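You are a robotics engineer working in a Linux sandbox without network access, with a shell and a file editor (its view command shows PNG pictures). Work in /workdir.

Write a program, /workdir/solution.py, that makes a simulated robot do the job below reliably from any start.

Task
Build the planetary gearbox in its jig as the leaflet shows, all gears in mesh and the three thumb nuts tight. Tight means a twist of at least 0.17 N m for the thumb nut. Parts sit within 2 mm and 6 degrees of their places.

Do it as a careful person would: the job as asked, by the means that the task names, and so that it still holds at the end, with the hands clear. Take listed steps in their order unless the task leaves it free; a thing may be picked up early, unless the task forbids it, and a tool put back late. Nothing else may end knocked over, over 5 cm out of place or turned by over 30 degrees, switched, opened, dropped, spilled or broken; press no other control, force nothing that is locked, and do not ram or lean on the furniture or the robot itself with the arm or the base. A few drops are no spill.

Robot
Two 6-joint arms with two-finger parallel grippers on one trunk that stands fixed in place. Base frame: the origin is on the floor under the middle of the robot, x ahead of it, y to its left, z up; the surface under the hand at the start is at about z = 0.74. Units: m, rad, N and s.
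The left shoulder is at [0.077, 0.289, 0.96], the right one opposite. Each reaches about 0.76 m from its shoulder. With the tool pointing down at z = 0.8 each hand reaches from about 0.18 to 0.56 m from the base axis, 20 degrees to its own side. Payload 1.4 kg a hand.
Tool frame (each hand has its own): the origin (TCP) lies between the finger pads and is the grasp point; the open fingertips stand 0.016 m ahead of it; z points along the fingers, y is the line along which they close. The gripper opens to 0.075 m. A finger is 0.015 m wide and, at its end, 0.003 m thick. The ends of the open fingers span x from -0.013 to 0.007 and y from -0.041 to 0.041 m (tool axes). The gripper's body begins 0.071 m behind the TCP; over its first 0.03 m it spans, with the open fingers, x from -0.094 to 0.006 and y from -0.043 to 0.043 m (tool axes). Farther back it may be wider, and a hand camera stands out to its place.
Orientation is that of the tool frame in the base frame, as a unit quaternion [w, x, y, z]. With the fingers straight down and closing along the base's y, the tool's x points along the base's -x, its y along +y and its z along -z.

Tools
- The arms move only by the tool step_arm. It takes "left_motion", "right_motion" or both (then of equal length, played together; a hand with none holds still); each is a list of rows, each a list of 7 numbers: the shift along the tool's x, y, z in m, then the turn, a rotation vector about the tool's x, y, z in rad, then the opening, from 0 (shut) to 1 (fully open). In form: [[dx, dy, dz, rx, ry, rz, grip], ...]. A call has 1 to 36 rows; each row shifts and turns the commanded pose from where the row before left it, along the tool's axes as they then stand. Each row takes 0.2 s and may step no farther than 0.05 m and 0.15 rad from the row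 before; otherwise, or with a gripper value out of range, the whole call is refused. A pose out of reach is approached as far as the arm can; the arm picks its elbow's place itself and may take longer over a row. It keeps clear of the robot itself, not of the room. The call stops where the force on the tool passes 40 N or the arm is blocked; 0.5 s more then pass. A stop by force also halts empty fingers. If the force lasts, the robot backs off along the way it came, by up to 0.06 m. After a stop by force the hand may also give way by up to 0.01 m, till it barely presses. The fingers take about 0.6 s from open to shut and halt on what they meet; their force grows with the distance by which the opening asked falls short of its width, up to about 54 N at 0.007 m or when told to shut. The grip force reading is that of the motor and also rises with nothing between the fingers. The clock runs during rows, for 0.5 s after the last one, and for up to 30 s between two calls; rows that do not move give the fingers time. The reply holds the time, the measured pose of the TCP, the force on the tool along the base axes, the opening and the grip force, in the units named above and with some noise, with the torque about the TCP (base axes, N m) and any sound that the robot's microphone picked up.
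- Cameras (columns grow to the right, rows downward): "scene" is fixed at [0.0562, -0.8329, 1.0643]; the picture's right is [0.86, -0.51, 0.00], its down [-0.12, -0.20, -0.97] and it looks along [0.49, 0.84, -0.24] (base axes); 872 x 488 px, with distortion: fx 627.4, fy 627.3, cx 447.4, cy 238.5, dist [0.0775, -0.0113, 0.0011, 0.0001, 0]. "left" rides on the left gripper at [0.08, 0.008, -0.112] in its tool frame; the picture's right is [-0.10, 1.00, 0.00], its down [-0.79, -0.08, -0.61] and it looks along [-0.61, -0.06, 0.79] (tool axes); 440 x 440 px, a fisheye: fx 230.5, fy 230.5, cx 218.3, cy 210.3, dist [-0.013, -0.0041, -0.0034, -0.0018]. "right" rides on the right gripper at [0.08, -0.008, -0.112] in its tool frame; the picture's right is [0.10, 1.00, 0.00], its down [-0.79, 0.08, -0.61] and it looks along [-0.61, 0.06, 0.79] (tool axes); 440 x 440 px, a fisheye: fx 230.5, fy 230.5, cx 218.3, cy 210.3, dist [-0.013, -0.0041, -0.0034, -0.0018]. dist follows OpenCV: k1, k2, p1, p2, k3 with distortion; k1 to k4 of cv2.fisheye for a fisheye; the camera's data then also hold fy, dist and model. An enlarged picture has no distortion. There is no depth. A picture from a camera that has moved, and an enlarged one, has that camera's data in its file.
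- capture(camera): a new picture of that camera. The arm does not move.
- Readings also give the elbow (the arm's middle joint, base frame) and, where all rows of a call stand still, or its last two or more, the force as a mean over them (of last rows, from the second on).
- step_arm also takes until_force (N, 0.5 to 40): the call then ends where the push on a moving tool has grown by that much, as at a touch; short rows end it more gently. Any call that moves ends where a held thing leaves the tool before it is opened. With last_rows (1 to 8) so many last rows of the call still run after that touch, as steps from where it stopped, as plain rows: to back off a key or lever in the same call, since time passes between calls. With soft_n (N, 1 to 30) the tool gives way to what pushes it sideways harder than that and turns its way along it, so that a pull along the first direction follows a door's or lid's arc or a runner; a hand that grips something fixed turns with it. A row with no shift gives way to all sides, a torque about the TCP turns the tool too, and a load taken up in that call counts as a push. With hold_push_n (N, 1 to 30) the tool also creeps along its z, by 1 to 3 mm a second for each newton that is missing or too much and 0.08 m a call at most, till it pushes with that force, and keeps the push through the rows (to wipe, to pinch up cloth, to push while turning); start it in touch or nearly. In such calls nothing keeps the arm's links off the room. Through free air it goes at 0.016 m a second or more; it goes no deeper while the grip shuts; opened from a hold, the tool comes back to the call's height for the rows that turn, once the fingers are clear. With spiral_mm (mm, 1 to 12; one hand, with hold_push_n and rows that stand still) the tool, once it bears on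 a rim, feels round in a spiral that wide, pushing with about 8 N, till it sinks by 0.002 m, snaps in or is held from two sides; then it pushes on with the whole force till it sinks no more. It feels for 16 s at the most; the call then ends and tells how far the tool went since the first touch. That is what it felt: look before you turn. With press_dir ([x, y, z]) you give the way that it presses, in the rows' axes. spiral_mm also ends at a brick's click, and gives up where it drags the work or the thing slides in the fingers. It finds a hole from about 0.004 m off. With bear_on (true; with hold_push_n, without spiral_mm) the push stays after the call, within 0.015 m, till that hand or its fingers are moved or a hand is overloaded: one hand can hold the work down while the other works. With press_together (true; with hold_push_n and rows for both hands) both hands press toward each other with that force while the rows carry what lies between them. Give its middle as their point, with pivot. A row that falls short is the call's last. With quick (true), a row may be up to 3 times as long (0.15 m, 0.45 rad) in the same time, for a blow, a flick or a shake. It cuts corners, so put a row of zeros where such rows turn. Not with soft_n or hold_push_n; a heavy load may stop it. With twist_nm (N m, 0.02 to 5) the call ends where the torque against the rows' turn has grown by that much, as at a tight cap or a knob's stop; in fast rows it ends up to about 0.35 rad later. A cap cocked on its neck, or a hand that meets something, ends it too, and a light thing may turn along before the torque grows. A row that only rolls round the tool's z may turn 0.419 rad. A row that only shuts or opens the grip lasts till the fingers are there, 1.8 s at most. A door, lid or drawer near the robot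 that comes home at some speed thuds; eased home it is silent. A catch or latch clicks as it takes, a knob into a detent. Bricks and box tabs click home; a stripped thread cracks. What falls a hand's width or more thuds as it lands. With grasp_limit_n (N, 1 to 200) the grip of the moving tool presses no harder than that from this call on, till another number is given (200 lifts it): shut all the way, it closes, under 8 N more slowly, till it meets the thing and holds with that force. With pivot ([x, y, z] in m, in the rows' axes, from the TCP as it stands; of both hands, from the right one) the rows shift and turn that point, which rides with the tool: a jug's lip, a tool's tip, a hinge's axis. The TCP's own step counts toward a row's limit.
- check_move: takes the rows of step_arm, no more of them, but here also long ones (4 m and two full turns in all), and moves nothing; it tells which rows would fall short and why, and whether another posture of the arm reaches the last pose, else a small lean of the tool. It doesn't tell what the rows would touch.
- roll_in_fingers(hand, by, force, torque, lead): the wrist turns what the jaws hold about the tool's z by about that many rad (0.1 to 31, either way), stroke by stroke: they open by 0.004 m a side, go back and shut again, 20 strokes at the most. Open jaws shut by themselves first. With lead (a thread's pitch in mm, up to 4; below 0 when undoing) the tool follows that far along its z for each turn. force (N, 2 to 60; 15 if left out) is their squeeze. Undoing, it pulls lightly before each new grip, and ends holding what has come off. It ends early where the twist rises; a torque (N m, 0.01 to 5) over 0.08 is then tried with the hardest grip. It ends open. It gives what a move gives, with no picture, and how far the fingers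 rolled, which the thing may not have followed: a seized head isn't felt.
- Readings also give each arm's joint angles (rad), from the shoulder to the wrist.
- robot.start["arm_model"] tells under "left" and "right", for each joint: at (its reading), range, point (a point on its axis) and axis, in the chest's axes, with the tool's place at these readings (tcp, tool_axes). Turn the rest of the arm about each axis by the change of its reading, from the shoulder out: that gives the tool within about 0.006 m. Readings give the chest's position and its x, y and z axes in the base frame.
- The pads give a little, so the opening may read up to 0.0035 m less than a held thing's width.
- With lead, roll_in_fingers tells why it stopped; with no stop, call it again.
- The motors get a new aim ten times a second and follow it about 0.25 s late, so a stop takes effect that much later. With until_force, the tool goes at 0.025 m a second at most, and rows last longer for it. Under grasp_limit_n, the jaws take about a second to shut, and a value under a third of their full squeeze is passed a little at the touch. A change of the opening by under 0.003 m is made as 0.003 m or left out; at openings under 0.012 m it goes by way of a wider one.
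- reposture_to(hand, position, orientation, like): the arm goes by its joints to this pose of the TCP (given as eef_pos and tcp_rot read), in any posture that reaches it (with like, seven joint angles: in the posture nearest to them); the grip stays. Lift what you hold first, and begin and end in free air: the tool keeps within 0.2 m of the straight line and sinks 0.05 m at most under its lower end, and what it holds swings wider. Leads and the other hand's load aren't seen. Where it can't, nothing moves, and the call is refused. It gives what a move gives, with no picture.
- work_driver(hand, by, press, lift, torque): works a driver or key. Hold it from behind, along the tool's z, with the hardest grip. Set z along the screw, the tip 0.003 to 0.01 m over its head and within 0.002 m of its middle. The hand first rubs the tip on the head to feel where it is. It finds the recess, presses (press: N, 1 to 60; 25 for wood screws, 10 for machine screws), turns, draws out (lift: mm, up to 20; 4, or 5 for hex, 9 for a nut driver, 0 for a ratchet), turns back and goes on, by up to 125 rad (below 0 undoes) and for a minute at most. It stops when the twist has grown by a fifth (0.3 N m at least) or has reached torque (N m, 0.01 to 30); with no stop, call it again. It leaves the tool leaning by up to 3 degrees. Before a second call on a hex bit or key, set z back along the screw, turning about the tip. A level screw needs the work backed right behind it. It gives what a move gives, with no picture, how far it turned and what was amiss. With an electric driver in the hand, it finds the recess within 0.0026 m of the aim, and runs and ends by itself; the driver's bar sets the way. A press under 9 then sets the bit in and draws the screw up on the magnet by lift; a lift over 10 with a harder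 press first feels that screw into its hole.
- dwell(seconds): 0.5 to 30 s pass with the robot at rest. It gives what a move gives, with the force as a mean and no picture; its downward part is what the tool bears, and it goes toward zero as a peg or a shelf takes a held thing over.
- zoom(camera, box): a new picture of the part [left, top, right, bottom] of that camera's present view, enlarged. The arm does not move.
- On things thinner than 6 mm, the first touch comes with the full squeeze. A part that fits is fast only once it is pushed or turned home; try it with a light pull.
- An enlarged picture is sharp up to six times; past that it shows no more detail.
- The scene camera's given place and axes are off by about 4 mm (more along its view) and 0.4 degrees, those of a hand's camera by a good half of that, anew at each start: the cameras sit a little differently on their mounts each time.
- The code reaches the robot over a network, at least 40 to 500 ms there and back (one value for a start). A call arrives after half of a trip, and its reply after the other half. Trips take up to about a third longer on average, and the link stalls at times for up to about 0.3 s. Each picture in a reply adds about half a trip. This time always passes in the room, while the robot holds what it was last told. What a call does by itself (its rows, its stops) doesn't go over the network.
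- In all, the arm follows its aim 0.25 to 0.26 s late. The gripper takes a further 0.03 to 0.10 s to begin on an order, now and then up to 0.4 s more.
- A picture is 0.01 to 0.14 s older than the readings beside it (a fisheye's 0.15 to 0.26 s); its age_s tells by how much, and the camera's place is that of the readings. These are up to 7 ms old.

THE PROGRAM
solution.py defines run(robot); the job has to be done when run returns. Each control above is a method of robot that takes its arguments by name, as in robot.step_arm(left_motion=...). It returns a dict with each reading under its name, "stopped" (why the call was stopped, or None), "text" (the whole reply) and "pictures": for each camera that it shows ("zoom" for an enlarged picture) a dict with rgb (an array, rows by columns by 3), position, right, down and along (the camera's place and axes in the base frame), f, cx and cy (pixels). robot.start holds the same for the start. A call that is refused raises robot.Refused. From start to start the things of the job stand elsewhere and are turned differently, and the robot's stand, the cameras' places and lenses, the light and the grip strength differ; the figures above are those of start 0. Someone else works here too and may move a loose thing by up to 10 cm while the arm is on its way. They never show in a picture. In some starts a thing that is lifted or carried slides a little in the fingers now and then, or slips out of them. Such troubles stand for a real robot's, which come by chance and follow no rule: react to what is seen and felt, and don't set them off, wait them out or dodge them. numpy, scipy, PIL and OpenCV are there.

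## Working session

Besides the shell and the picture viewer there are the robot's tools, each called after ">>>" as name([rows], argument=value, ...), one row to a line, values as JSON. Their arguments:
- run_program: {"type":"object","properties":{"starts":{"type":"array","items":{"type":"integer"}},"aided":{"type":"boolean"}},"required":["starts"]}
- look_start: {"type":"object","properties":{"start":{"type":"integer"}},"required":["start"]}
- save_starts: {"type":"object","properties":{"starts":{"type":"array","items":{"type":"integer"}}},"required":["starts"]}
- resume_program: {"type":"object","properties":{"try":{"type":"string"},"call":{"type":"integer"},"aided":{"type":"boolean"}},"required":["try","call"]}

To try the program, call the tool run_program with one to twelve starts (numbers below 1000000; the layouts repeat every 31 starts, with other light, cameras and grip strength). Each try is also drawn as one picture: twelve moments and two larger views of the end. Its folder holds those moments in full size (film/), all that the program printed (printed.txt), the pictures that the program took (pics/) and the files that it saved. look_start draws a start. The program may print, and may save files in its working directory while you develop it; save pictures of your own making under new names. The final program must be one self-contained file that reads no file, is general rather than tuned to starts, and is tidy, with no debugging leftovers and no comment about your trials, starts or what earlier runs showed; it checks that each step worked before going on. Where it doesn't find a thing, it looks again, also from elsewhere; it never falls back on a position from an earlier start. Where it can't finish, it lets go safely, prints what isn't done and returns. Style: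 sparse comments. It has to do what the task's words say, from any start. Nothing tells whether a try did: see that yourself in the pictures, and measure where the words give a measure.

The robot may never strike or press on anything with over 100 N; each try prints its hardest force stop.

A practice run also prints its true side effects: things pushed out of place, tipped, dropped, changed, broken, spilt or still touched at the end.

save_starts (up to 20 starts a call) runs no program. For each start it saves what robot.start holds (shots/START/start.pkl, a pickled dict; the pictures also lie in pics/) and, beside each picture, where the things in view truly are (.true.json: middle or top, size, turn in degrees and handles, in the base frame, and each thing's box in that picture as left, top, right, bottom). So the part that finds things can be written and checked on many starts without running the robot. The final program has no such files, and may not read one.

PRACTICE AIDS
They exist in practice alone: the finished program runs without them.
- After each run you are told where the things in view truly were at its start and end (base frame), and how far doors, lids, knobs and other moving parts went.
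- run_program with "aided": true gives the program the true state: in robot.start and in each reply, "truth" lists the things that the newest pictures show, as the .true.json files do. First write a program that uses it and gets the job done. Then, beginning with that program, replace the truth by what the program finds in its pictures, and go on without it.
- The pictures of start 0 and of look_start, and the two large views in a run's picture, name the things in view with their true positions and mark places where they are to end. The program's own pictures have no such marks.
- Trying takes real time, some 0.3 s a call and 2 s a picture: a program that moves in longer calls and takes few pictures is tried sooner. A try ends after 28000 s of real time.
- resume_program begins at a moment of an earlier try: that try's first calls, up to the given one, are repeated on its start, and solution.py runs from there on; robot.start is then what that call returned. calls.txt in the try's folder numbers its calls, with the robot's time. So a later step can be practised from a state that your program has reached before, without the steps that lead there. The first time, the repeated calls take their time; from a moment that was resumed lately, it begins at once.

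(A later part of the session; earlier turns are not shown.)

```bash
cd /workdir && cat src/g_bench.py src/h_scout.py src/i_handle.py src/j_build.py
```

```text
# ---------------------------------------------------------------- the bench: what is where, and moving over it

FIXTURE = np.vstack([BASE.surface(1.5 * MM), STANDS.surface(1.5 * MM)])


class Bench:
    def __init__(self, robot):
        self.robot = robot
        self.arms = [Arm(robot, 'left'), Arm(robot, 'right')]
        self.jig = shift(0.52, 0, PLATE)
        self.loose, self.built, self.clutter = [], [], []
        self.ground = None

    def other(self, arm):
        return self.arms[arm is self.arms[0]]

    def lay_ground(self):
        x, y = np.meshgrid(np.arange(1000, dtype=np.float32) * MM, np.arange(1600, dtype=np.float32) * MM - 0.8, indexing='ij')
        back = inv(self.jig).astype(np.float32)
        u, v = (back[k, 0] * x + back[k, 1] * y + back[k, 3] for k in (0, 1))
        self.ground = np.where((np.abs(u) < 0.135) & (np.abs(v) < 0.35), BOARD, TABLE).astype(np.float32)
        leaflet = (u > 0.16) & (np.abs(v) < 0.27)
        self.ground[leaflet] = np.minimum(TABLE + (u[leaflet] - 0.16) * 1.9, 1.01)
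        self.ground[x < 0.14] = 0.93
        self.ground[x < 0.08] = 1.3

    def relief(self, *without):
        clouds = [apply(self.jig, FIXTURE)] + self.clutter
        clouds += [apply(p.T, p.kind.cloud) for p in self.loose if p not in without]
        clouds += [apply(self.jig @ p.T, p.kind.cloud) for p in self.built if p not in without]
        return Relief(self.ground, clouds)

    def clear(self, arm, Ts, relief):
        """How high the hand and its load stay above everything at these poses."""
        room = relief.hand_clearance(Ts, arm.opening if arm.load is None else arm.width)
        if arm.load:
            points = apply(arm.in_hand, arm.load.kind.cloud[::15])
            room = np.minimum(room, relief.clearance(Ts, points, np.full(len(points), 2)))
        return room

    def travel(self, arm, T, relief=None):
        """Rises, crosses over and comes down to T."""
        relief = relief or self.relief()
        self.park(self.other(arm), relief)
        self.cross(arm, T, relief)

    def cross(self, arm, T, relief):
        here = arm.true_pose(arm.inverse(arm.aim))
        for level in np.arange(min(here[2, 3], T[2, 3]), 1.1, 0.015):
            ends = [raised(P, max(0, level - P[2, 3])) for P in (here, T)]
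            start, end = (arm.joints_for(P) for P in ends)
            way = np.array([arm.true_pose(start + (end - start) * s) for s in np.linspace(0, 1, 25)])
            if self.clear(arm, way, relief).min() > min(0.014, *self.clear(arm, np.array([raised(here, 0.02), raised(T, 0.02)]), relief)):
                break
        if ends[0][2, 3] > here[2, 3] + 2 * MM:
            arm.line(ends[0], 0.03)
        arm.swing(ends[1])
        if ends[1][2, 3] > T[2, 3]:
            arm.line(T, 0.03)
        arm.resync(1 if norm(between(arm.aim, arm.read)[:3]) > 4 * MM else 0.3)

    def park(self, arm, relief=None):
        home = pose(pointing(0, 0), (0.27, -0.44 * arm.side, 1.0))
        if norm(between(arm.pose, home)[:3]) > 0.06:
            self.cross(arm, home, relief or self.relief())

    def viewpoints(self, arm, point, distance, relief, leans=(0,), margin=0.02):
        """Poses from which the camera sees the point clear of the fingers, with their costs."""
        facing = np.arctan2(*(point - arm.shoulder)[1::-1])
        grid = np.array(list(itertools.product(np.arange(-100, 101, 20), np.arange(-14, 50, 7), leans))) * DEG
        R = pointing(facing + grid[:, 0], grid[:, 1]) @ about(EX, grid[:, 2])
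        Ts = pose(R, point - R @ (arm.mount[:3, 3] + distance * unit(np.array([-0.14, 0, 1]))))
        Ts = Ts[arm.slack(Ts) > 0.1]
        if len(Ts):
            Ts = Ts[relief.hand_clearance(Ts, SPAN) > margin]
        sight = unit((Ts @ arm.mount)[:, :3, 3] - point)
        return Ts, sight, 0.1 / arm.slack(Ts) + 3 * (1 - sight[:, 2])

    def view_of(self, point, distance, radius, unlike=(), arms=None):
        """Goes to a good place to see the point from, unlike the given views, and looks."""
        relief, options = self.relief(), []
        for arm in arms or self.arms:
            for farther in (0, 0.05, 0.12):
                Ts, sight, cost = self.viewpoints(arm, point, distance + farther, relief)
                for view in unlike:
                    cost += 4 * np.exp(-(1 - sight @ unit(view.T[:3, 3] - point)) / 0.08)
                cost += farther * 15 + norm(between(Ts, arm.pose) * (2, 2, 2, 0.3, 0.3, 0.3))
                options += [(c, arm, T) for c, T in zip(cost, Ts)]
        if not options:
            raise Trouble('no place to look from')
        _, arm, T = min(options, key=lambda o: o[0])
        arm.opening = SPAN
        self.travel(arm, T, relief)
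        return arm, arm.look(point, radius)

    # the jig

    def hidden(self, view, arm, jig, without=(), base=False):
        """The depth of whatever may stand in front of a thing in this view."""
        bodies = [(p.mesh, jig @ p.T) for p in self.built if p not in without] + [(BASE, jig)] * base
        if arm.load and arm.load not in without:
            bodies.append((arm.load.mesh, view.tool @ arm.in_hand))
        return np.minimum(view.hand, cv2.erode(depth_of(view.cover(bodies)), np.ones((3, 3))))

    def fit_jig(self, arm, view, starts, reach):
        cover, maps = self.hidden(view, arm, self.jig), edge_maps(view, 2.5)
        found = sorted((c for T in starts for c in slides(view, BASE, T, maps, reach, 3, cover)), key=lambda c: -c[0])
        fits = [fit([view], BASE, T, leeway(20, 5, 5), (14, 10, 6, 3), [cover]) for _, T in found[:4]]
        return max(fits, key=lambda f: f.score, default=Fit(self.jig, 0, 0, None))

    def note_jig(self, arm, view, T):
        arm.sightings.append((view.joints, view.slip, inv(view.T) @ T))
        self.jig = calibrate(self.arms, self.jig)

    def find_jig(self, arm):
        for k, y in enumerate((0, -0.1, 0.1, -0.2, 0.2)):
            middle = np.array([0.52, y - 0.03, PLATE])
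            arm.opening = SPAN
            arm.swing(pose(pointing(0.6 * arm.side, 0.25), (0.41, middle[1] - 0.08 * arm.side, 0.99)))
            view = arm.look(middle, 0.2)
            turns = np.arange(-8, 9, 4) if k == 0 else np.arange(-45, 45, 5)
            starts = [pose(about(EZ, a * DEG), middle + (dx, dy, 0)) for a in turns for dx in (-0.06, 0.06) for dy in (-0.07, 0.07)]
            found = self.fit_jig(arm, view, starts, 60)
            found = max((fit([view], BASE, found.T @ spin(a * 90 * DEG), leeway(5, 2, 2), (6, 3), [view.hand]) for a in range(4)),
                        key=lambda f: f.score)
            if found.score > 0.5:
                self.jig = found.T
                return self.note_jig(arm, view, found.T)
        raise Trouble('the jig is not to be seen')

    def learn_arm(self, arm):
        """Looks at the jig in many postures, which tells where the arm's readings are off."""
        self.park(self.other(arm))
        self.find_jig(arm)
        self.lay_ground()
        relief = self.relief()
        Ts = np.concatenate([self.viewpoints(arm, self.jig[:3, 3], d, relief, (-15, 0, 15), 0.06)[0] for d in (0.25, 0.31)])
        Ts = Ts[(Ts[:, 2, 2] < -0.75) & (arm.slack(Ts) > 0.2)]
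        joints, chosen = arm.joints_for(Ts), [arm.joints]
        for _ in range(8):
            chosen.append(joints[np.argmax(norm(joints[:, None] - np.array(chosen)).min(1))])
        chosen, fingers_seen = chosen[1:], False
        while chosen:
            q = chosen.pop(int(np.argmin(norm(np.array(chosen) - arm.joints))))
            arm.opening = SPAN if fingers_seen else 0.045
            self.cross(arm, arm.true_pose(q), relief)
            if not fingers_seen:
                fingers_seen = arm.find_fingers(arm.look(apply(arm.pose, EZ * -0.004), 0.05))
            view = arm.look(self.jig[:3, 3], 0.125)
            found = self.fit_jig(arm, view, [self.jig @ spin(a * DEG) for a in (-3, 0, 3)], 48)
            if found.score > 0.5:
                self.note_jig(arm, view, found.T)
        if len(arm.sightings) < 4 or not fingers_seen:
            raise Trouble('the %s camera shows too little' % arm.name)


# ---------------------------------------------------------------- searching the table

DOWN = np.diag([1.0, -1, -1])
SEARCH_ORDER = (RING, SPIDER, OUTPUT_CARRIER, CRANK, INPUT_SUN, MIDDLE_SUN, PLANET, BEARING, MIDDLE_CARRIER, NUT)


def rested(kind, T, view):
    """Slides a part along the line of sight toward the level that it must be lying on."""
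    sight = apply(T, kind.mesh.middle) - view.T[:3, 3]
    gaps = np.array([TABLE, BOARD]) - apply(T, kind.mesh.points)[:, 2].min()
    gap = gaps[np.argmin(np.abs(gaps))]
    if abs(gap) > 0.02 * norm(sight) or kind in (MIDDLE_CARRIER, SPIDER):
        return T
    return shift(*sight / sight[2] * gap / (1 + (0.2 / sight[2]) ** 2)) @ T


class Scout(Bench):
    def lacking(self, kind):
        return KIT[kind] - sum(p.kind is kind for p in self.loose + self.built + [a.load for a in self.arms if a.load])

    def identify(self, arm, view, kind, middle, reach, starts=()):
        """The pose of such a part about there, or None if nothing in the view is enough like it."""
        best = match(view, kind, guesses(view, kind, middle, reach) + list(starts), self.hidden(view, arm, self.jig, base=True))[0]
        if best.score > 0.4 and best.colour > 0.1 and best.merit > 0.6:
            best.T = rested(kind, best.T, view)
            if TABLE - 0.012 < apply(best.T, kind.mesh.points)[:, 2].min() < PLATE + STUD_TOP:
                return best

    def scan(self, middle, unlike=()):
        """Looks at a patch of the table and takes a closer look at whatever has the colour of a missing part."""
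        arm, view = self.view_of(middle, 0.33, 0.145, unlike)
        top = view.turned(DOWN, middle, MM, 165)
        distance = top.T[2, 3] - middle[2]
        spots = top.on_level(np.dstack(np.meshgrid(np.arange(top.w), np.arange(top.h))), middle[2])
        u, v, _ = np.moveaxis(apply(inv(self.jig), spots), -1, 0)
        heap = np.maximum(colour_map(top, 'teal', distance), colour_map(top, 'yellow', distance)) > 0.3
        heap = cv2.morphologyEx((heap & (top.hand > distance) & (np.abs(v) > 0.36)).astype(np.uint8), cv2.MORPH_OPEN, disc(20))
        self.clutter.append(spots[heap > 0][::3] + (0, 0, 0.07))
        free = (top.hand > distance) & (u > -0.24) & (u < 0.165) & (np.abs(v) < 0.52) & (cv2.dilate(heap, disc(40)) == 0)

        def strike(bodies, rim):
            free[cv2.dilate((top.cover(bodies) > 0).astype(np.uint8), disc(rim)) > 0] = False

        strike([(p.mesh, p.T) for p in self.loose], 5)
        strike([(BASE, self.jig), (STANDS, self.jig)] + [(p.mesh, self.jig @ p.T) for p in self.built], 2)
        for kind in SEARCH_ORDER:
            colour, size = colour_map(top, kind.colour, distance).copy(), kind.mesh.radius
            for _ in range(8):
                colour *= free
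                amount = cv2.blur(colour, (15, 15))
                if self.lacking(kind) < 1 or amount.max() < {NUT: 0.35, PLANET: 0.08, BEARING: 0.08}.get(kind, 0.25):
                    break
                seed = spot = spots[np.unravel_index(amount.argmax(), amount.shape)]
                for _ in range(6):
                    weights = colour * (norm(spots - spot) < size * 1.1)
                    spot = np.tensordot(weights, spots, 2) / weights.sum()
                colour[(norm(spots - seed) < 0.011) | (norm(spots - spot) < size)] = 0
                found = self.identify(arm, arm.look(spot, size * 1.3 + 0.012), kind, spot, size * 0.6 + 0.005)
                if found and all(norm(p.middle - apply(found.T, kind.mesh.middle)) > 0.014 for p in self.loose):
                    self.loose.append(Part(kind, found.T))
                    strike([(kind.mesh, found.T)], 5)
        return view

    def survey(self, kinds, near=None):
        """Searches until no part of these kinds is missing: first near a point, then all over, then from other sides."""
        def tiles(columns):
            return [apply(self.jig, np.array([u, v, BOARD + 0.006 - PLATE]))
                    for k, v in enumerate(columns) for u in (-0.11, 0.08)[::(-1) ** k]]

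        rounds = [tiles((-0.33, -0.11, 0.11, 0.33)), tiles((0.42, 0.21, 0, -0.21, -0.42))]
        if near is not None:
            rounds = [[np.r_[near[:2], BOARD + 0.006]] + sorted(rounds[0], key=lambda p: norm(p - near)), rounds[1]]
        seen = []
        for middle in itertools.chain(*rounds, *rounds):
            if all(self.lacking(kind) < 1 for kind in kinds):
                return
            try:
                seen.append((middle, self.scan(middle, [view for at, view in seen if norm(at - middle) < 0.01])))
            except Trouble:
                continue

    def inspect(self, part):
        """Looks at a loose part from close by, from one side after the other, until two views agree on its pose."""
        kind, views, poses = part.kind, [], [part.T]
        for _ in range(4):
            arm, view = self.view_of(part.middle, 0.16 + kind.mesh.radius * 1.5, kind.mesh.radius * 1.3 + 0.012, views)
            views.append(view)
            found = self.identify(arm, view, kind, part.middle, kind.mesh.radius * 0.6 + 0.008, poses)
            if found:
                part.T = found.T
                if any(alike(kind, found.T, T, 0.008, 7 * DEG) for T in poses):
                    return True
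                poses.append(found.T)
            elif len(views) > 1 and len(poses) == 1:
                break
        return len(poses) > 1


# ---------------------------------------------------------------- picking up and setting down

PICK_GAP, RELEASE_GAP = 10 * MM, 7 * MM
SQUEEZE = 30


class Lost(Trouble):
    """A part is not where it was thought to be."""


def nearest_twin(kind, T, like):
    """Of the poses that look the same as T, the one turned most like another."""
    twins = T @ kind.symmetries
    return twins[np.argmax(np.einsum('kij,ij->k', twins[:, :3, :3], like[:3, :3]))]


class Handler(Scout):
    def pick_costs(self, arm, part, relief, gap):
        """For each way to hold a part: the cost of picking it up like that, and the tool's pose in its axes."""
        grasps = grasps_of(part.kind)
        holds = part.kind.symmetries[:, None] @ grasps.T
        Ts = part.T @ holds
        cost = posture_cost(arm, Ts) + grasps.cost
        ok = np.isfinite(cost)
        room = relief.hand_clearance(Ts[ok], np.broadcast_to(grasps.width, ok.shape)[ok] + gap)
        cost[ok] += np.where(room > 0, 1 / (1 + np.abs(room) / MM), np.inf)
        return cost.min(0), holds[cost.argmin(0), np.arange(len(grasps.T))]

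    def place_costs(self, arm, Ts, widths, relief, most):
        """The cost of letting go at these tool poses, and how far above them the hand has to stop."""
        cost, drop = 1.5 * posture_cost(arm, Ts), np.zeros(Ts.shape[:-2])
        ok = np.isfinite(cost)
        drop[ok] = np.maximum(0.3 * MM - relief.hand_clearance(Ts[ok], np.broadcast_to(widths, ok.shape)[ok] + RELEASE_GAP), 0)
        return cost + np.where(drop <= most, drop / (2.5 * MM), np.inf), drop

    def check_load(self, arm):
        """Sees how the part sits in the fingers."""
        kind, mesh = arm.load.kind, arm.load.mesh
        if arm.width < 4 * MM:
            raise Lost('the %s is not in the fingers' % kind.name)
        view = arm.look(apply(arm.pose @ arm.in_hand, mesh.middle), mesh.radius * 1.15 + 0.004)
        T = view.tool @ arm.in_hand
        starts = [T] + [S for _, S in slides(view, mesh, T, edge_maps(view, 3), 45, 3, view.hand, 2)]
        best = match(view, kind, starts, view.hand)[0]
        if best.score < 0.5:
            best = match(view, kind, [best.T] + guesses(view, kind, apply(T, mesh.middle), mesh.radius * 0.6, (0, 10)), view.hand)[0]
        if best.score < 0.33:
            raise Lost('the %s is not to be seen in the fingers' % kind.name)
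        arm.in_hand = inv(view.tool) @ nearest_twin(kind, best.T, T)
        return view, best

    def pick(self, arm, part, hold, width):
        """Takes a part with the tool at the pose hold in its axes; False if it lies otherwise than planned."""
        kind = part.kind
        arm.opening = min(width + PICK_GAP + 0.02, SPAN)
        relief = self.relief()
        T = part.T @ hold
        self.travel(arm, raised(T, 0.026 + max(0, -relief.hand_clearance(T[None], arm.opening)[0] - 0.01)), relief)
        view = arm.look(part.middle, kind.mesh.radius * 1.2 + 0.008)
        found = self.identify(arm, view, kind, part.middle, kind.mesh.radius * 0.4 + 0.004, [part.T])
        if not found:
            raise Lost('the %s is not where it was' % kind.name)
        expected, part.T = part.T, nearest_twin(kind, found.T, part.T)
        if kind is BEARING:
            part.T = part.T @ spin(-yaw_of(inv(expected) @ part.T))
        T = part.T @ hold
        if not alike(kind, part.T, expected, 0.012, 12 * DEG) or self.relief().hand_clearance(T[None], width + PICK_GAP)[0] < -1 * MM:
            return False
        arm.opening = width + PICK_GAP
        arm.line(raised(T, 0.016))
        arm.settle(raised(T, 0.016), 1 * MM, rise=2 * MM)
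        arm.line(T, 0.006)
        arm.settle(T, 1 * MM, 3)
        arm.grip(0, SQUEEZE)
        self.loose.remove(part)
        arm.load, arm.in_hand = part, inv(arm.pose) @ part.T
        arm.line(raised(arm.pose, 0.04), 0.01)
        self.check_load(arm)
        return True

    def release(self, arm, rise=0.03):
        arm.load.T = arm.pose @ arm.in_hand
        arm.load = None
        arm.grip(arm.width + RELEASE_GAP + 2 * MM)
        arm.resync(1)
        arm.line(raised(arm.pose, rise), 0.008)


# ---------------------------------------------------------------- the build

class Step:
    """A part to put in: its height in the jig, how far above that it first touches, and how far it may be let fall."""

    def __init__(self, kind, height, entry, drop):
        self.kind, self.height, self.entry, self.drop = kind, height * MM, entry * MM, drop * MM


STEPS = ([Step(BEARING, -6, 6, 3.5), Step(OUTPUT_CARRIER, 2, 20, 8), Step(MIDDLE_SUN, 6.45, 10.3, 4)]
         + [Step(PLANET, 6.45, 13, 6.5)] * 3
         + [Step(RING, 0, 54, 11), Step(MIDDLE_CARRIER, 19.45, 15, 1), Step(INPUT_SUN, 23.9, 10.6, 4)]
         + [Step(PLANET, 23.9, 13, 6.5)] * 3
         + [Step(RING, 19.3, 34.7, 8.5), Step(SPIDER, 38.6, 17.3, 4)]
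         + [Step(NUT, 44.1, 9.9, 12)] * 3
         + [Step(CRANK, 45.3, 10.6, 3)])


class Builder(Handler):
    def latest(self, *kinds):
        return [p for p in self.built if p.kind in kinds][-1]

    def goals(self, step):
        """All poses in the jig's axes at which the step's part belongs, with its teeth ready to mesh."""
        kind, places = step.kind, [(np.zeros(2), 0.0)]
        if kind is OUTPUT_CARRIER:
            places = [(np.zeros(2), a * DEG) for a in range(0, 120, 10)]
        elif kind in (MIDDLE_SUN, INPUT_SUN):
            places = [(np.zeros(2), 4 * yaw_of(self.latest(OUTPUT_CARRIER, MIDDLE_CARRIER).T) + a * DEG) for a in (0, 30)]
        elif kind is MIDDLE_CARRIER:
            places = [(np.zeros(2), yaw_of(self.latest(MIDDLE_SUN).T) + a * DEG) for a in (0, 60)]
        elif kind is CRANK:
            places = [(np.zeros(2), yaw_of(self.latest(INPUT_SUN).T) + a * DEG) for a in range(30, 390, 60)]
        elif kind is NUT:
            places = [(polar(STUD_CIRCLE * MM, a), 0.0) for a in THIRDS]
        elif kind is PLANET:
            carrier, sun = self.latest(OUTPUT_CARRIER, MIDDLE_CARRIER), self.latest(MIDDLE_SUN, INPUT_SUN)
            places = [(carrier.T[:2, 3] + polar(PIN_CIRCLE * MM, a), 2 * a - yaw_of(sun.T) + 15 * DEG) for a in yaw_of(carrier.T) + THIRDS]
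        poses = [pose(about(EZ, a), (*at, step.height)) for at, a in places]
        poses = [T for T in poses if not any(p.kind is kind and norm(p.T[:3, 3] - T[:3, 3]) < 0.012 for p in self.built)]
        return (np.array(poses)[:, None] @ kind.turns).reshape(-1, 4, 4)

    def plan(self, step):
        """The best part, arm and grasp for a step."""
        grasps, relief, options = grasps_of(step.kind), self.relief(), []
        Ts = (self.jig @ self.goals(step))[:, None] @ grasps.T
        for arm in self.arms:
            placing = self.place_costs(arm, Ts, grasps.width, relief, step.drop)[0].min(0)
            for part in (p for p in self.loose if p.kind is step.kind):
                picking, holds = self.pick_costs(arm, part, relief, PICK_GAP)
                cost = np.where(grasps.lifts_off, picking + placing, np.inf)
                k = np.argmin(cost)
                options.append((cost[k], arm, part, holds[k], grasps.width[k]))
        return min(options, key=lambda o: o[0])

    def choose(self, arm, step, stay=0.0):
        """The goal to take with the part as it is held, and the height above it at which to let go."""
        goals = self.goals(step)
        goals = np.concatenate([goals, goals @ step.kind.over]) if step.kind.flips else goals
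        Ts = self.jig @ goals @ inv(arm.in_hand)
        cost, drop = self.place_costs(arm, Ts, arm.width + 1.5 * MM, self.relief(), step.drop + 1.5 * MM)
        k = np.argmin(cost + stay * norm(between(Ts, arm.pose) * (40, 40, 0, 3, 3, 3)))
        if np.isinf(cost[k]):
            raise Trouble('the %s cannot be put in as it is held' % step.kind.name)
        return goals[k], drop[k]

    def observe(self, arm):
        """Sees where the jig is from the arm's present posture, and how its top parts are turned."""
        view = arm.look(apply(self.jig, EZ * 0.012), 0.085)
        found = self.fit_jig(arm, view, [self.jig], 18)
        if found.score > 0.4:
            self.jig = found.T
        return view, found

    def refit(self, arm, view, part):
        cover = self.hidden(view, arm, self.jig, [part], base=True)
        starts = [part.T] + [part.T @ spin(a * DEG) for a in (-10, 10)]
        best = max((fit([view], part.mesh, self.jig @ T, leeway(1, 2, 10, 2), (10, 6, 3), [cover]) for T in starts), key=lambda f: f.score)
        if best.score > 0.4:
            part.T = inv(self.jig) @ best.T
        return best
```

```bash
cd /workdir && cat dev/hook.py dev/exp5.py dev/exp6.py dev/build.sh dev/show.py dev/mock.py; ls runs
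```

```text
# ---- development hooks
import pickle, time, os, sys
NOW=[0.0]; LOG=[]; TRUTH=[]
def fmt(x):
    if isinstance(x,np.ndarray): return '['+' '.join('%.1f'%v if abs(v)>=0.0 else '0' for v in x.ravel())+']'
    if isinstance(x,(float,np.floating)): return '%.2f'%x
    return str(x)
def say(*a):
    with open('trace.txt','a') as f: print('[%6.1f #%d]'%(NOW[0],CALLS[0]),*[fmt(x) for x in a],file=f)
CALLS=[0]
np.set_printoptions(suppress=True,linewidth=200)
_take=Arm.take
def take(self,reply):
    _take(self,reply); NOW[0]=reply['time']; self.reply=reply
    LOG.append((NOW[0],self.name,self.read,getattr(self,'aim',None),self.force,self.torque,self.width,self.joints))
    if reply['stopped']: say('STOP',reply['stopped'])
    extra=[l for l in reply['text'].split('\n') if l and not l.startswith(('time','left_','right_','chest','left joints allow','right joints allow'))]
    if extra: say('TEXT',extra)
Arm.take=take
def slim(v): return {k:x for k,x in v.__dict__.items() if k not in('soft','hand','colours')}
def mm6(d): return np.r_[d[:3]*1e3,d[3:]/DEG]
class Spy:
    def __init__(s,r): s.r=r; s.start=r.start; s.Refused=r.Refused; TRUTH[:]=r.start.get('truth',[])
    def __getattr__(s,n):
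        f=getattr(s.r,n)
        def g(**k):
            r=f(**k); CALLS[0]+=1
            if r.get('truth'): TRUTH[:]=r['truth']
            return r
        return g
NV=[0]
def keep(tag,view,bodies=(),**extra):
    os.makedirs('v',exist_ok=True); NV[0]+=1; name='v/%03d_%s'%(NV[0],tag.replace(' ','_'))
    d=slim(view); d['rgb']=cv2.imencode('.png',view.rgb)[1]
    names={id(k.mesh):k.name for k in KIT}; names[id(BASE)]='base'
    pickle.dump(dict(d,bodies=[(names[id(m)],T) for m,T in bodies],time=NOW[0],**extra),open(name+'.pkl','wb'))
    return NV[0]
_look=Arm.look
def look(self,*a):
    v=_look(self,*a); v.arm=self.name; v.width=self.width; return v
Arm.look=look
_identify=Scout.identify
def identify(self,arm,view,kind,middle,reach,starts=()):
    global match
    m0=match; got=[]
    def m(*a): got.append(m0(*a)); return got[-1]
    match=m
    try: r=_identify(self,arm,view,kind,middle,reach,starts)
    finally: match=m0
    b=got[0][0]; n=keep('id '+kind.name,view,[(kind.mesh,b.T)],ok=bool(r))
    say('identify v%d'%n,kind.name,'OK' if r else 'no','edge',b.score,'col',b.colour,'merit',b.merit,'tilt %.0f'%(tilt_of(b.T)/DEG),apply(inv(self.jig),apply(b.T,kind.mesh.middle))*1e3,'low %.1f'%(apply(b.T,kind.mesh.points)[:,2].min()*1e3))
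    return r
Scout.identify=identify
KINDS={k.name:k for k in KIT}
def checkpoint(b,tag):
    P=lambda L:[(p.kind.name,p.T) for p in L]
    pickle.dump(dict(jig=b.jig,loose=P(b.loose),built=P(b.built),clutter=b.clutter,arms=[(a.errors,a.seat,a.given_mount,a.lens) for a in b.arms],
        more=[(a.aim,a.opening,a.squeeze,a.load and a.load.kind.name,a.in_hand) for a in b.arms],calls=CALLS[0],start=dict(b.robot.start),nv=NV[0],extra=getattr(b,'extra',{})),open('state_%s.pkl'%tag,'wb'))
    say('CHECKPOINT',tag,CALLS[0])
def restore(robot,path,cls):
    S=pickle.load(open('/workdir/runs/'+path,'rb')); robot.start=S['start']; CALLS[0]=S['calls']
    b=cls(robot); b.jig=S['jig']; b.lay_ground(); b.clutter=S['clutter']
    b.loose=[Part(KINDS[n],T) for n,T in S['loose']]; b.built=[Part(KINDS[n],T) for n,T in S.get('built',[])]
    r=robot.dwell(seconds=0.5)
    for k,a in enumerate(b.arms):
        a.errors,a.seat,a.given_mount,a.lens=S['arms'][k]; a.take(r); a.aim=a.read; a.opening=a.width
        if 'more' in S:
            a.aim,a.opening,a.squeeze,n,a.in_hand=S['more'][k]; a.load=n and Part(KINDS[n],np.eye(4))
    return b
_check_load=Handler.check_load
def check_load(self,arm):
    before=arm.in_hand; view,best=_check_load(self,arm)
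    n=keep('held '+arm.load.kind.name,view,[(arm.load.mesh,best.T)])
    say('held v%d'%n,arm.load.kind.name,'edge',best.score,'width %.1f'%(arm.width*1e3),'change(tool axes)',mm6(between(before,arm.in_hand)),'mid',apply(arm.in_hand,arm.load.mesh.middle)*1e3)
    return view,best
Handler.check_load=check_load
_observe=Builder.observe
def observe(self,arm):
    before=self.jig; view,found=_observe(self,arm)
    n=keep('jig',view,[(BASE,found.T)]+[(p.mesh,self.jig@p.T) for p in self.built])
    say('jig v%d'%n,'edge',found.score,'n %d'%found.count,'change',mm6(between(before,found.T)))
    return view,found
Builder.observe=observe
def run(robot):
    robot=Spy(robot)
    b=Scout(robot); b.lay_ground()
    for arm in b.arms: b.learn_arm(arm)
    say('calibrated')
    b.survey(KIT)
    print(NOW[0],time.process_time(),[(k.name,b.lacking(k)) for k in KIT if b.lacking(k)],NV[0])
    pickle.dump(dict(jig=b.jig,loose=[(p.kind.name,p.T) for p in b.loose],clutter=b.clutter,arms=[(a.errors,a.seat,a.given_mount,a.lens) for a in b.arms],calls=CALLS[0],start={k:v for k,v in robot.start.items()}),open('state.pkl','wb'))
def run(robot):
    robot=Spy(robot)
    b=restore(robot,'012_start19/state.pkl',Builder)
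    for i,step in enumerate(STEPS[:4]):
        for k in range(3):
            t=time.process_time(); cost,arm,part,hold,width=b.plan(step)
            say('PLAN',step.kind.name,arm.name,cost,'lean %.0f'%(np.arccos(-(part.T@hold)[2,2])/DEG),'w',width*1e3,'cpu',time.process_time()-t)
            if b.pick(arm,part,hold,width): break
        goal,drop=b.choose(arm,step)
        tool=lambda h: raised(b.jig@goal@inv(arm.in_hand),h)
        b.travel(arm,tool(step.entry+0.008))
        b.check_load(arm); b.observe(arm)
        view=arm.look(apply(b.jig,EZ*step.height),0.045)
        for p in b.built[1:]:
            f=b.refit(arm,view,p); say('refit',p.kind.name,f.score,mm6(between(np.eye(4),p.T)))
        keep('target',view,[(p.mesh,b.jig@p.T) for p in b.built]+[(BASE,b.jig)])
        goal,drop=b.choose(arm,step,1); say('goal',mm6(between(np.eye(4),goal)),'drop',drop*1e3,'q',arm.joints)
        arm.line(tool(step.entry+0.002),0.004); say('off',mm6(between(tool(step.entry+0.002),arm.pose)))
        ok=arm.settle(tool(step.entry+0.002)); say('settle',ok,mm6(between(tool(step.entry+0.002),arm.pose)))
        b.check_load(arm); b.observe(arm)
        for h in np.linspace(step.entry,drop-0.001,int((step.entry-drop)/0.003)+2):
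            arm.line(tool(h),0.003,ease=False); say('h %.1f'%(h*1e3),mm6(between(tool(h),arm.pose)),'F',arm.force,'M',arm.torque*10)
        b.check_load(arm); b.observe(arm)
        b.release(arm); part.T=goal; b.built.append(part)
        b.observe(arm); view=arm.look(apply(b.jig,goal[:3,3]),part.mesh.radius*1.2+0.005)
        f=b.refit(arm,view,part); n=keep('placed',view,[(part.mesh,f.T)]); say('PLACED v%d'%n,f.score,mm6(between(goal,part.T)))
        checkpoint(b,str(i))
    pickle.dump(LOG,open('log.pkl','wb'))
#!/bin/bash
cd /workdir; cat $(LC_ALL=C ls src/*.py) "$@" > solution.py; python dev/lint.py
# python dev/show.py RUN n1 n2 ... [size=400] [cols=4] [raw=1]
from vis import *
import glob
exec(load('a','b','c','d'))
M={k.name:k.mesh for k in KIT}; M['base']=BASE
def getview(run,n):
    d=pickle.load(open(glob.glob(f'{run}/v/{int(n):03d}_*.pkl')[0],'rb'))
    w=View(cv2.imdecode(d['rgb'],1),d['f'],*d['centre'],d['T']); w.tool=d['tool']
    w.hand=cv2.erode(depth_of(w.cover([(Mesh(finger_solids(d['width'])),w.tool),(PALM,w.tool)])),np.ones((7,7)))
    return w,d
if __name__=='__main__':
    o=dict(size=400,cols=4,raw=0); ns=[]
    for a in sys.argv[2:]:
        if '=' in a: o[a.split('=')[0]]=int(a.split('=')[1])
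        elif '-' in a: ns+=range(int(a.split('-')[0]),int(a.split('-')[1])+1)
        else: ns.append(int(a))
    ims=[]
    for n in ns:
        w,d=getview(sys.argv[1],n); B=[(M[m],T) for m,T in d['bodies']]
        cover=np.minimum(w.hand,depth_of(w.cover(B))+0.001)
        for b in ([[]] if o['raw']==1 else [[],B] if o['raw']==2 else [B]):
            im=overlay(globals(),w,b,o['size']/440,cover)
            cv2.putText(im,'%d t%.0f'%(n,d['time']),(2,12),0,0.45,(255,255,0),1); ims.append(im)
    mont(ims,'dev/a.png',o['cols'],1)
# python dev/mock.py runs/.../state.pkl : runs solution.py against a kinematic stand-in
import sys, os, pickle, time
src=open('/workdir/solution.py').read(); exec(compile(src,'/workdir/solution.py','exec'))
COL=dict(blue=(50,90,200),green=(70,190,70),yellow=(235,195,40),orange=(245,130,30),white=(245,245,240),red=(215,45,45),teal=(50,190,175),black=(45,42,40),purple=(140,70,200))
class Mock:
    class Refused(Exception): pass
        S=pickle.load(open(path,'rb')); s.start=S['start']; s.t=0.0; s.jig=S['jig']
        s.parts=[Part(KINDS[n],T) for n,T in S['loose']]+[Part(KINDS[n],s.jig@T) for n,T in S.get('built',[])]
        s.arms={}
        for k,n in enumerate(('left','right')):
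            a=Arm(s,n); a.errors,a.seat,a.given_mount,a.lens=S['arms'][k]; a.held=None
            if 'more' in S: a.aim=S['more'][k][0]
            else: a.aim=a.forward(a.joints_for(pose(pointing(0,0),(0.27,-0.44*a.side,1.0))))
            s.arms[n]=a
        s.ground=Mesh([box(-135,135,-350,350,-38,-24)]); s.n=0
    def reply(s):
        r=dict(time=s.t,stopped=None,text='',pictures={})
        for n,a in s.arms.items():
            q=a.inverse(a.aim); x,y,z,w=Rotation.from_matrix(a.aim[:3,:3]).as_quat()
            r.update({n+'_tcp_rot':[w,x,y,z],n+'_eef_pos':list(a.aim[:3,3]),n+'_joint angles':list(np.insert(q,2,0)),n+'_width':a.width,n+'_wrist_force':[0,0,0],n+'_ft_torque':[0,0,0],n+'_gripper_force':0})
        return r
    def tool(s,a): return a.true_pose(a.inverse(a.aim))
    def dwell(s,seconds): s.t+=seconds; return s.reply()
    def step_arm(s,left_motion=None,right_motion=None,**k):
        for n,rows in (('left',left_motion),('right',right_motion)):
            if rows is None: continue
            a=s.arms[n]; assert 1<=len(rows)<=36
            for r in rows:
                r=np.array(r); assert norm(r[:3])<=0.05 and norm(r[3:6])<=0.15+1e-9 and 0<=r[6]<=1,r
                a.aim=a.aim@pose(rot(r[3:6]),r[:3]); s.t+=0.2; T=s.tool(a); want=r[6]*SPAN
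                q=a.inverse(a.aim)
                if norm(between(a.forward(q),a.aim)[:3])>0.003 or min((q-LOWEST).min(),(HIGHEST-q).min())<-0.06: say('MOCK out of reach',q)
                if a.held and want>a.width+0.001: s.drop(a.held); a.held=None
                if not a.held:
                    for p in s.parts if want<a.width-0.001 else ():
                        P=apply(inv(T)@p.T,p.kind.cloud); P=P[(P[:,2]<0.016)&(P[:,2]>0.004)&(P[:,0]<0.0065)&(P[:,0]>-0.006)&(abs(P[:,1])<a.width/2)]
                        if len(P)>5 and np.ptp(P[:,1])>want: a.held=p; a.rel=inv(T)@p.T; want=np.ptp(P[:,1])-0.001; break
                    a.width=want
                if a.held: a.held.T=T@a.rel
        s.t+=0.5; return s.reply()
    def drop(s,p):
        J=inv(s.jig)@p.T
        if norm(J[:2,3])<0.06:
            hs=[st.height for st in STEPS if st.kind is p.kind]; h=max([x for x in hs if x<J[2,3]+0.004] or [hs[0]])
            if p.kind is NUT: h=J[2,3]
            p.T=s.jig@pose(about(EZ,yaw_of(p.kind.upward(J))),(*J[:2,3],h))
        elif tilt_of(p.kind.upward(p.T))<42*DEG: p.T=pose(about(EZ,yaw_of(p.kind.upward(p.T))),(*p.T[:2,3],BOARD-p.kind.bottom))
    def zoom(s,camera,box):
        a=s.arms[camera]; L=a.lens; l,t,r,b=box; assert 0<=l<r<=440 and 0<=t<b<=440
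        d=np.array([(l,(t+b)/2),(r,(t+b)/2),((l+r)/2,t),((l+r)/2,b)])-(L['cx'],L['cy']); X=unit(d)*np.tan(norm(d)/L['f'])[:,None]
        lo,hi=X.min(0),X.max(0); f=440/(hi-lo).max(); c=220-(lo+hi)/2*f; T=s.tool(a)
        v=View(np.zeros((440,440,3),np.uint8),f,*c,T@a.mount); im=np.full((440,440,3),150.0); best=np.zeros((440,440),np.int64)
        B=[(s.ground,s.jig,(215,180,120)),(BASE,s.jig,(190,188,185)),(STANDS,s.jig,(50,48,45)),(Mesh(finger_solids(a.width)),T,(30,30,30))]+[(p.mesh,p.T,COL[p.kind.colour]) for p in s.parts]
        for mesh,M,col in B:
            if mesh is s.ground:
                P=apply(inv(s.jig),v.on_level(np.dstack(np.meshgrid(np.arange(440),np.arange(440))),BOARD)); im[(abs(P[...,0])<0.135)&(abs(P[...,1])<0.35)]=col; continue
            k=v.cover([(mesh,M)]); m=k>best
            if m.any():
                best[m]=k[m]; C=np.where((mesh.skins=='steel')[:,None],(120,120,125),np.where((mesh.skins=='brass')[:,None],(200,160,60),col))
                im[m]=(C*(0.62+0.38*(mesh.normals@M[:3,:3].T@unit(np.array([0.35,0.2,1]))))[:,None])[face_of(k[m])]
        C=a.aim@a.given_mount; s.t+=0.2
        rgb=(cv2.GaussianBlur(im,(0,0),0.8)+np.random.randn(440,440,3)*2).clip(0,255).astype(np.uint8)
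        return dict(pictures=dict(zoom=dict(rgb=rgb,f=f,cx=c[0],cy=c[1],position=C[:3,3],right=C[:3,0],down=C[:3,1],along=C[:3,2])))
if __name__=='__main__':
    path=os.path.abspath(sys.argv[1]); d='/workdir/mock/'+(sys.argv[2] if len(sys.argv)>2 else 'a'); os.system(f'rm -rf {d}; mkdir -p {d}'); os.chdir(d)
    os.environ['MOCK_STATE']=path[len('/workdir/runs/'):]
    m=Mock(path); run(m); print('done',m.t,time.process_time())
002_start1
004_start0
005_start0
006_start0
006_start10
006_start14
006_start2
007_start0
007_start2
008_start19
008_start23
009_start19
010_start2
010_start21
010_start24
010_start28
010_start29
010_start3
010_start8
010_start9
011_start0
011_start19
011_start24
011_start9
012_start19
012_start24
013_start19
```

>>> resume_program(try="012_start19", call=95)

```text
start 19: the program ran to its end; ended at 287 s after 139 calls; force stops 0; side effects: none; picture: runs/014_start19/film.png
truly, at the start (base frame, m): output bearing middle [0.515, -0.192, 0.758], turned -90.0 degrees; output carrier middle [0.644, -0.248, 0.772], turned 112.0 degrees; middle carrier middle [0.53, -0.277, 0.77], turned -110.0 degrees; middle sun gear middle [0.437, -0.106, 0.768], turned -28.0 degrees; input sun gear middle [0.411, -0.268, 0.77], turned 134.0 degrees; planet gear middle [0.449, 0.096, 0.76], turned 170.0 degrees; planet gear middle [0.437, 0.045, 0.76], turned -112.0 degrees; planet gear middle [0.502, 0.019, 0.76], turned -114.0 degrees; planet gear middle [0.417, 0.145, 0.76], turned 177.0 degrees; planet gear middle [0.407, 0.289, 0.746], turned -154.0 degrees; planet gear middle [0.412, 0.24, 0.76], turned 23.0 degrees; ring gear middle [0.608, 0.264, 0.764], turned -58.0 degrees; ring gear middle [0.606, 0.069, 0.764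], turned -94.0 degrees; gearbox spider middle [0.613, -0.358, 0.767], turned -82.0 degrees; hand crank middle [0.52, -0.373, 0.768], turned 111.0 degrees; thumb nut middle [0.441, -0.42, 0.761], turned -62.0 degrees
truly, at the end (base frame, m): output bearing middle [0.54, -0.079, 0.776], turned -97.0 degrees; output carrier middle [0.534, -0.081, 0.778], turned 101.0 degrees; middle carrier middle [0.53, -0.277, 0.77], turned -110.0 degrees; middle sun gear middle [0.54, -0.079, 0.799], turned 12.0 degrees; input sun gear middle [0.411, -0.268, 0.77], turned 133.0 degrees; planet gear middle [0.449, 0.096, 0.76], turned 170.0 degrees; planet gear middle [0.517, -0.084, 0.791], turned -155.0 degrees; planet gear middle [0.502, 0.019, 0.76], turned -114.0 degrees; planet gear middle [0.417, 0.145, 0.76], turned 177.0 degrees; planet gear middle [0.407, 0.289, 0.746], turned -154.0 degrees; planet gear middle [0.412, 0.24, 0.76], turned 23.0 degrees; ring gear middle [0.608, 0.264, 0.764], turned -58.0 degrees; ring gear middle [0.606, 0.07, 0.764], turned -94.0 degrees; gearbox spider middle [0.613, -0.358, 0.767], turned -82.0 degrees; hand crank middle [0.52, -0.373, 0.768], turned 111.0 degrees; thumb nut middle [0.441, -0.42, 0.761], turned -62.0 degrees
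```

```bash
cd /workdir && cat runs/014_start19/trace.txt | cut -c1-220
```

```text
[ 134.5 #96] PLAN bearing right 4.43 lean 19 w 28.00 cpu 0.15
[ 141.5 #99] identify v1 bearing OK edge 0.52 col 0.90 merit 0.81 tilt 0 [-26.1 -111.6 -20.3] low 753.6
[ 152.8 #108] held v2 bearing edge 0.51 width 26.9 change(tool axes) [-0.5 0.1 1.1 0.8 0.4 1.8] mid [3.1 -0.1 16.1]
[ 159.3 #112] held v3 bearing edge 0.49 width 26.9 change(tool axes) [0.2 -0.0 -0.3 -2.0 0.0 -5.0] mid [3.3 -0.1 15.8]
[ 159.3 #113] jig v4 edge 0.69 n 568 change [-1.3 1.0 -0.7 0.1 -0.1 0.2]
[ 159.3 #114] goal [0.0 0.0 -6.0 0.0 0.0 -15.0] drop 3.10 q [0.4 0.9 1.2 0.6 1.5 -0.1]
[ 162.7 #115] off [0.2 0.7 -0.3 0.1 0.0 0.5]
[ 167.4 #121] settle False [1.1 0.3 1.4 0.1 -0.3 0.1]
[ 167.4 #122] held v6 bearing edge 0.51 width 26.9 change(tool axes) [0.0 0.0 -0.0 1.1 0.3 2.8] mid [3.3 -0.1 15.8]
[ 167.4 #123] jig v7 edge 0.74 n 540 change [0.4 -0.4 0.8 -0.0 0.0 -0.1]
[ 168.9 #124] h 6.0 [1.3 -0.1 1.0 -0.0 -0.4 -0.2] F [0.6 -0.7 -0.2] M [-0.4 0.2 -0.1]
[ 169.8 #125] h 2.1 [1.0 0.5 2.2 -0.0 -0.5 -0.2] F [-0.7 0.7 0.9] M [0.4 0.4 -0.1]
[ 169.8 #126] held v8 bearing edge 0.53 width 26.9 change(tool axes) [-0.1 0.0 0.1 0.9 -0.1 2.2] mid [3.2 -0.1 15.9]
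[ 169.8 #127] jig v9 edge 0.68 n 515 change [0.1 -0.0 -1.0 0.1 0.0 0.0]
[ 173.7 #130] jig v10 edge 0.65 n 590 change [-0.2 0.2 1.7 0.0 -0.0 0.1]
[ 173.7 #131] PLACED v11 0.52 [0.2 0.3 -0.2 -0.4 0.0 -12.9]
[ 173.7 #131] CHECKPOINT 0 131
[ 173.7 #131] PLAN output carrier right 4.02 lean 28 w 12.00 cpu 0.32
[ 180.4 #135] identify v12 output carrier OK edge 0.63 col 0.92 merit 0.92 tilt 0 [109.8 -168.6 1.0] low 754.0
[ 189.1 #140] held v13 output carrier edge 0.61 width 11.2 change(tool axes) [-2.0 -0.2 0.3 -1.0 3.1 0.1] mid [-15.4 -0.1 18.2]
[ 195.6 #144] held v14 output carrier edge 0.64 width 10.9 change(tool axes) [-0.1 -0.0 0.3 0.1 0.1 0.1] mid [-15.5 -0.2 18.5]
[ 195.6 #145] jig v15 edge 0.72 n 566 change [-0.1 0.8 -1.8 -0.3 0.0 -0.2]
[ 195.6 #146] goal [0.0 0.0 2.0 0.0 0.0 -50.0] drop 1.78 q [0.5 0.7 1.6 0.3 1.7 0.3]
[ 198.1 #147] off [-0.3 -0.6 0.4 0.5 0.3 0.7]
[ 198.8 #148] settle True [-0.3 -0.2 -0.7 -0.0 -0.0 0.1]
[ 198.8 #149] held v17 output carrier edge 0.62 width 10.9 change(tool axes) [0.1 -0.0 -0.2 0.0 -0.1 -0.0] mid [-15.4 -0.2 18.3]
[ 198.8 #150] jig v18 edge 0.70 n 560 change [0.1 0.2 -0.0 -0.0 0.0 -0.0]
[ 200.3 #151] h 20.0 [-0.3 -0.5 -1.1 0.0 -0.0 0.1] F [-1.7 -1.8 0.8] M [-0.5 0.1 0.2]
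[ 201.1 #152] h 17.3 [-0.5 -0.3 0.2 0.0 -0.1 0.1] F [0.2 0.3 0.5] M [0.2 0.7 0.4]
[ 201.9 #153] h 14.5 [-0.2 -0.1 -0.3 0.0 -0.1 0.1] F [0.2 -0.4 0.7] M [-0.2 0.5 0.4]
[ 202.7 #154] h 11.8 [0.2 0.1 0.6 0.0 -0.0 0.1] F [-0.4 0.5 0.9] M [-0.2 0.2 0.2]
[ 203.4 #155] h 9.0 [0.2 0.1 0.4 0.0 -0.0 0.1] F [0.3 0.5 1.4] M [0.4 0.5 0.4]
[ 204.2 #156] h 6.3 [-0.0 0.3 -0.5 0.0 -0.0 0.1] F [0.0 -0.5 1.1] M [0.0 0.2 -0.1]
[ 205.0 #157] h 3.5 [-0.7 0.3 0.3 0.0 -0.1 0.1] F [-0.1 -0.7 0.7] M [0.0 0.6 0.6]
[ 206.0 #158] h 0.8 [-0.5 0.3 1.3 -0.2 -0.3 -0.1] F [-2.2 -0.3 4.1] M [0.5 0.5 1.0]
[ 206.0 #159] held v19 output carrier edge 0.60 width 10.9 change(tool axes) [-0.0 0.0 0.0 -0.1 -0.0 0.0] mid [-15.4 -0.1 18.3]
[ 206.0 #160] jig v20 edge 0.68 n 522 change [-0.3 -0.1 0.1 0.0 0.0 -0.0]
[ 209.5 #163] jig v21 edge 0.68 n 606 change [0.8 -0.0 1.4 -0.0 -0.1 -0.0]
[ 209.5 #164] PLACED v22 0.62 [0.4 0.0 0.0 0.1 0.0 0.2]
[ 209.5 #164] CHECKPOINT 1 164
[ 209.5 #164] PLAN middle sun right 3.31 lean 21 w 26.50 cpu 0.17
[ 215.7 #168] identify v23 middle sun OK edge 0.61 col 0.79 merit 0.86 tilt 0 [-104.4 -26.5 -15.2] low 753.8
[ 226.7 #176] held v24 middle sun edge 0.54 width 25.5 change(tool axes) [0.6 -0.2 0.6 0.1 1.8 0.1] mid [3.0 -0.2 16.2]
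[ 233.1 #180] held v25 middle sun edge 0.55 width 25.5 change(tool axes) [0.2 0.0 -0.1 -0.0 1.0 -0.0] mid [3.1 -0.2 16.2]
[ 233.1 #181] jig v26 edge 0.73 n 544 change [0.7 -1.6 -1.1 0.2 0.0 0.0]
[ 233.1 #182] refit output carrier 0.54 [0.3 0.1 2.1 0.1 0.0 -49.9]
[ 233.1 #182] goal [0.0 0.0 6.5 0.0 0.0 40.3] drop 0.52 q [0.4 0.8 1.2 0.6 1.6 0.0]
[ 235.8 #183] off [-0.9 -0.7 -1.8 -0.5 0.1 0.4]
[ 238.1 #186] settle True [0.1 0.3 0.2 0.1 -0.2 0.0]
[ 238.1 #187] held v28 middle sun edge 0.57 width 25.5 change(tool axes) [0.1 -0.0 -0.1 -0.0 0.4 -0.0] mid [3.2 -0.2 16.1]
[ 238.1 #188] jig v29 edge 0.72 n 545 change [0.0 -0.1 0.9 -0.0 0.0 -0.1]
[ 239.5 #189] h 10.3 [-0.8 0.1 0.4 -0.0 0.1 -0.0] F [3.2 1.0 0.0] M [-0.3 0.2 0.1]
[ 240.3 #190] h 7.6 [-0.5 -0.2 2.3 -0.0 -0.0 -0.0] F [2.1 1.6 -0.1] M [-0.3 0.1 -0.2]
[ 241.1 #191] h 4.9 [-0.1 0.1 4.1 0.1 -0.3 -0.1] F [1.0 0.1 0.0] M [-0.1 0.4 -0.3]
[ 241.9 #192] h 2.2 [-0.6 0.4 5.6 0.0 -0.1 0.0] F [1.1 -0.2 0.2] M [-0.2 0.1 0.1]
[ 242.7 #193] h -0.5 [0.2 0.3 4.2 0.0 -0.1 -0.0] F [-0.7 0.2 0.7] M [-0.4 0.1 -0.3]
[ 242.7 #194] held v30 middle sun edge 0.58 width 25.5 change(tool axes) [0.2 -0.0 -0.1 0.1 0.9 0.0] mid [3.2 -0.2 16.1]
[ 242.7 #195] jig v31 edge 0.73 n 518 change [-0.2 -0.1 -1.0 -0.0 0.1 0.0]
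[ 246.9 #198] jig v32 edge 0.72 n 569 change [-0.2 1.0 1.2 0.1 -0.1 0.1]
[ 246.9 #199] PLACED v33 0.61 [-0.4 0.2 1.2 -0.0 -0.2 0.0]
[ 246.9 #199] CHECKPOINT 2 199
[ 246.9 #199] PLAN planet right 2.16 lean 14 w 26.50 cpu 0.33
[ 253.9 #203] identify v34 planet OK edge 0.60 col 0.87 merit 0.88 tilt 0 [-105.4 124.8 -17.4] low 754.9
[ 264.1 #211] held v35 planet edge 0.52 width 25.8 change(tool axes) [-0.1 0.3 0.0 0.1 0.2 -0.2] mid [0.2 -0.2 12.3]
[ 271.2 #215] held v36 planet edge 0.52 width 25.8 change(tool axes) [-0.1 -0.0 0.1 0.0 0.0 -0.0] mid [0.2 -0.2 12.4]
[ 271.2 #216] jig v37 edge 0.72 n 589 change [0.2 -1.1 -0.8 -0.4 0.1 -0.2]
[ 271.2 #217] refit output carrier 0.53 [0.6 0.4 2.1 0.3 0.1 -49.8]
[ 271.2 #217] refit middle sun 0.59 [-0.4 0.1 7.6 -0.0 -0.3 40.5]
[ 271.2 #217] goal [-23.1 -3.8 6.5 -0.0 -0.0 -95.1] drop 0.00 q [0.4 0.9 1.1 0.9 1.6 0.3]
[ 273.9 #218] off [0.6 1.0 -0.2 0.2 0.0 0.5]
[ 275.5 #220] settle True [0.3 0.2 -0.5 0.2 0.0 0.0]
[ 275.5 #221] held v39 planet edge 0.50 width 25.8 change(tool axes) [-0.0 0.0 -0.0 -0.1 -0.2 -0.0] mid [0.1 -0.2 12.4]
[ 275.5 #222] jig v40 edge 0.73 n 570 change [-0.6 0.4 0.0 -0.1 -0.0 0.1]
[ 277.7 #223] h 13.0 [-1.0 -0.4 -0.8 0.2 0.1 -0.0] F [1.5 0.2 0.9] M [0.0 0.2 0.0]
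[ 278.5 #224] h 10.2 [-0.8 -0.4 0.3 0.2 0.0 -0.0] F [0.7 0.4 0.8] M [0.1 0.4 0.3]
[ 279.2 #225] h 7.4 [-1.7 -0.4 0.2 0.2 0.1 -0.0] F [-4.6 -1.7 0.3] M [0.7 -0.1 0.4]
[ 280.0 #226] h 4.6 [-1.6 -0.1 1.3 0.2 0.0 -0.0] F [2.1 1.4 0.2] M [0.0 0.2 -0.3]
[ 280.8 #227] h 1.8 [-1.7 -0.5 1.4 0.2 0.0 -0.0] F [0.8 0.1 0.9] M [0.3 0.2 0.0]
[ 281.6 #228] h -1.0 [-1.1 -0.9 1.6 0.2 0.2 -0.0] F [-3.4 -1.9 2.5] M [0.1 0.2 -0.3]
[ 281.6 #229] held v41 planet edge 0.48 width 25.8 change(tool axes) [0.2 -0.0 -0.3 0.1 -0.2 0.1] mid [0.4 -0.2 12.0]
[ 281.6 #230] jig v42 edge 0.73 n 527 change [-0.1 0.2 -0.5 0.0 -0.0 0.0]
[ 286.2 #233] jig v43 edge 0.73 n 597 change [0.1 0.9 1.8 0.1 -0.1 0.1]
[ 286.2 #234] PLACED v44 0.56 [-0.8 -0.7 1.1 0.1 -0.4 -0.2]
[ 286.2 #234] CHECKPOINT 3 234
```

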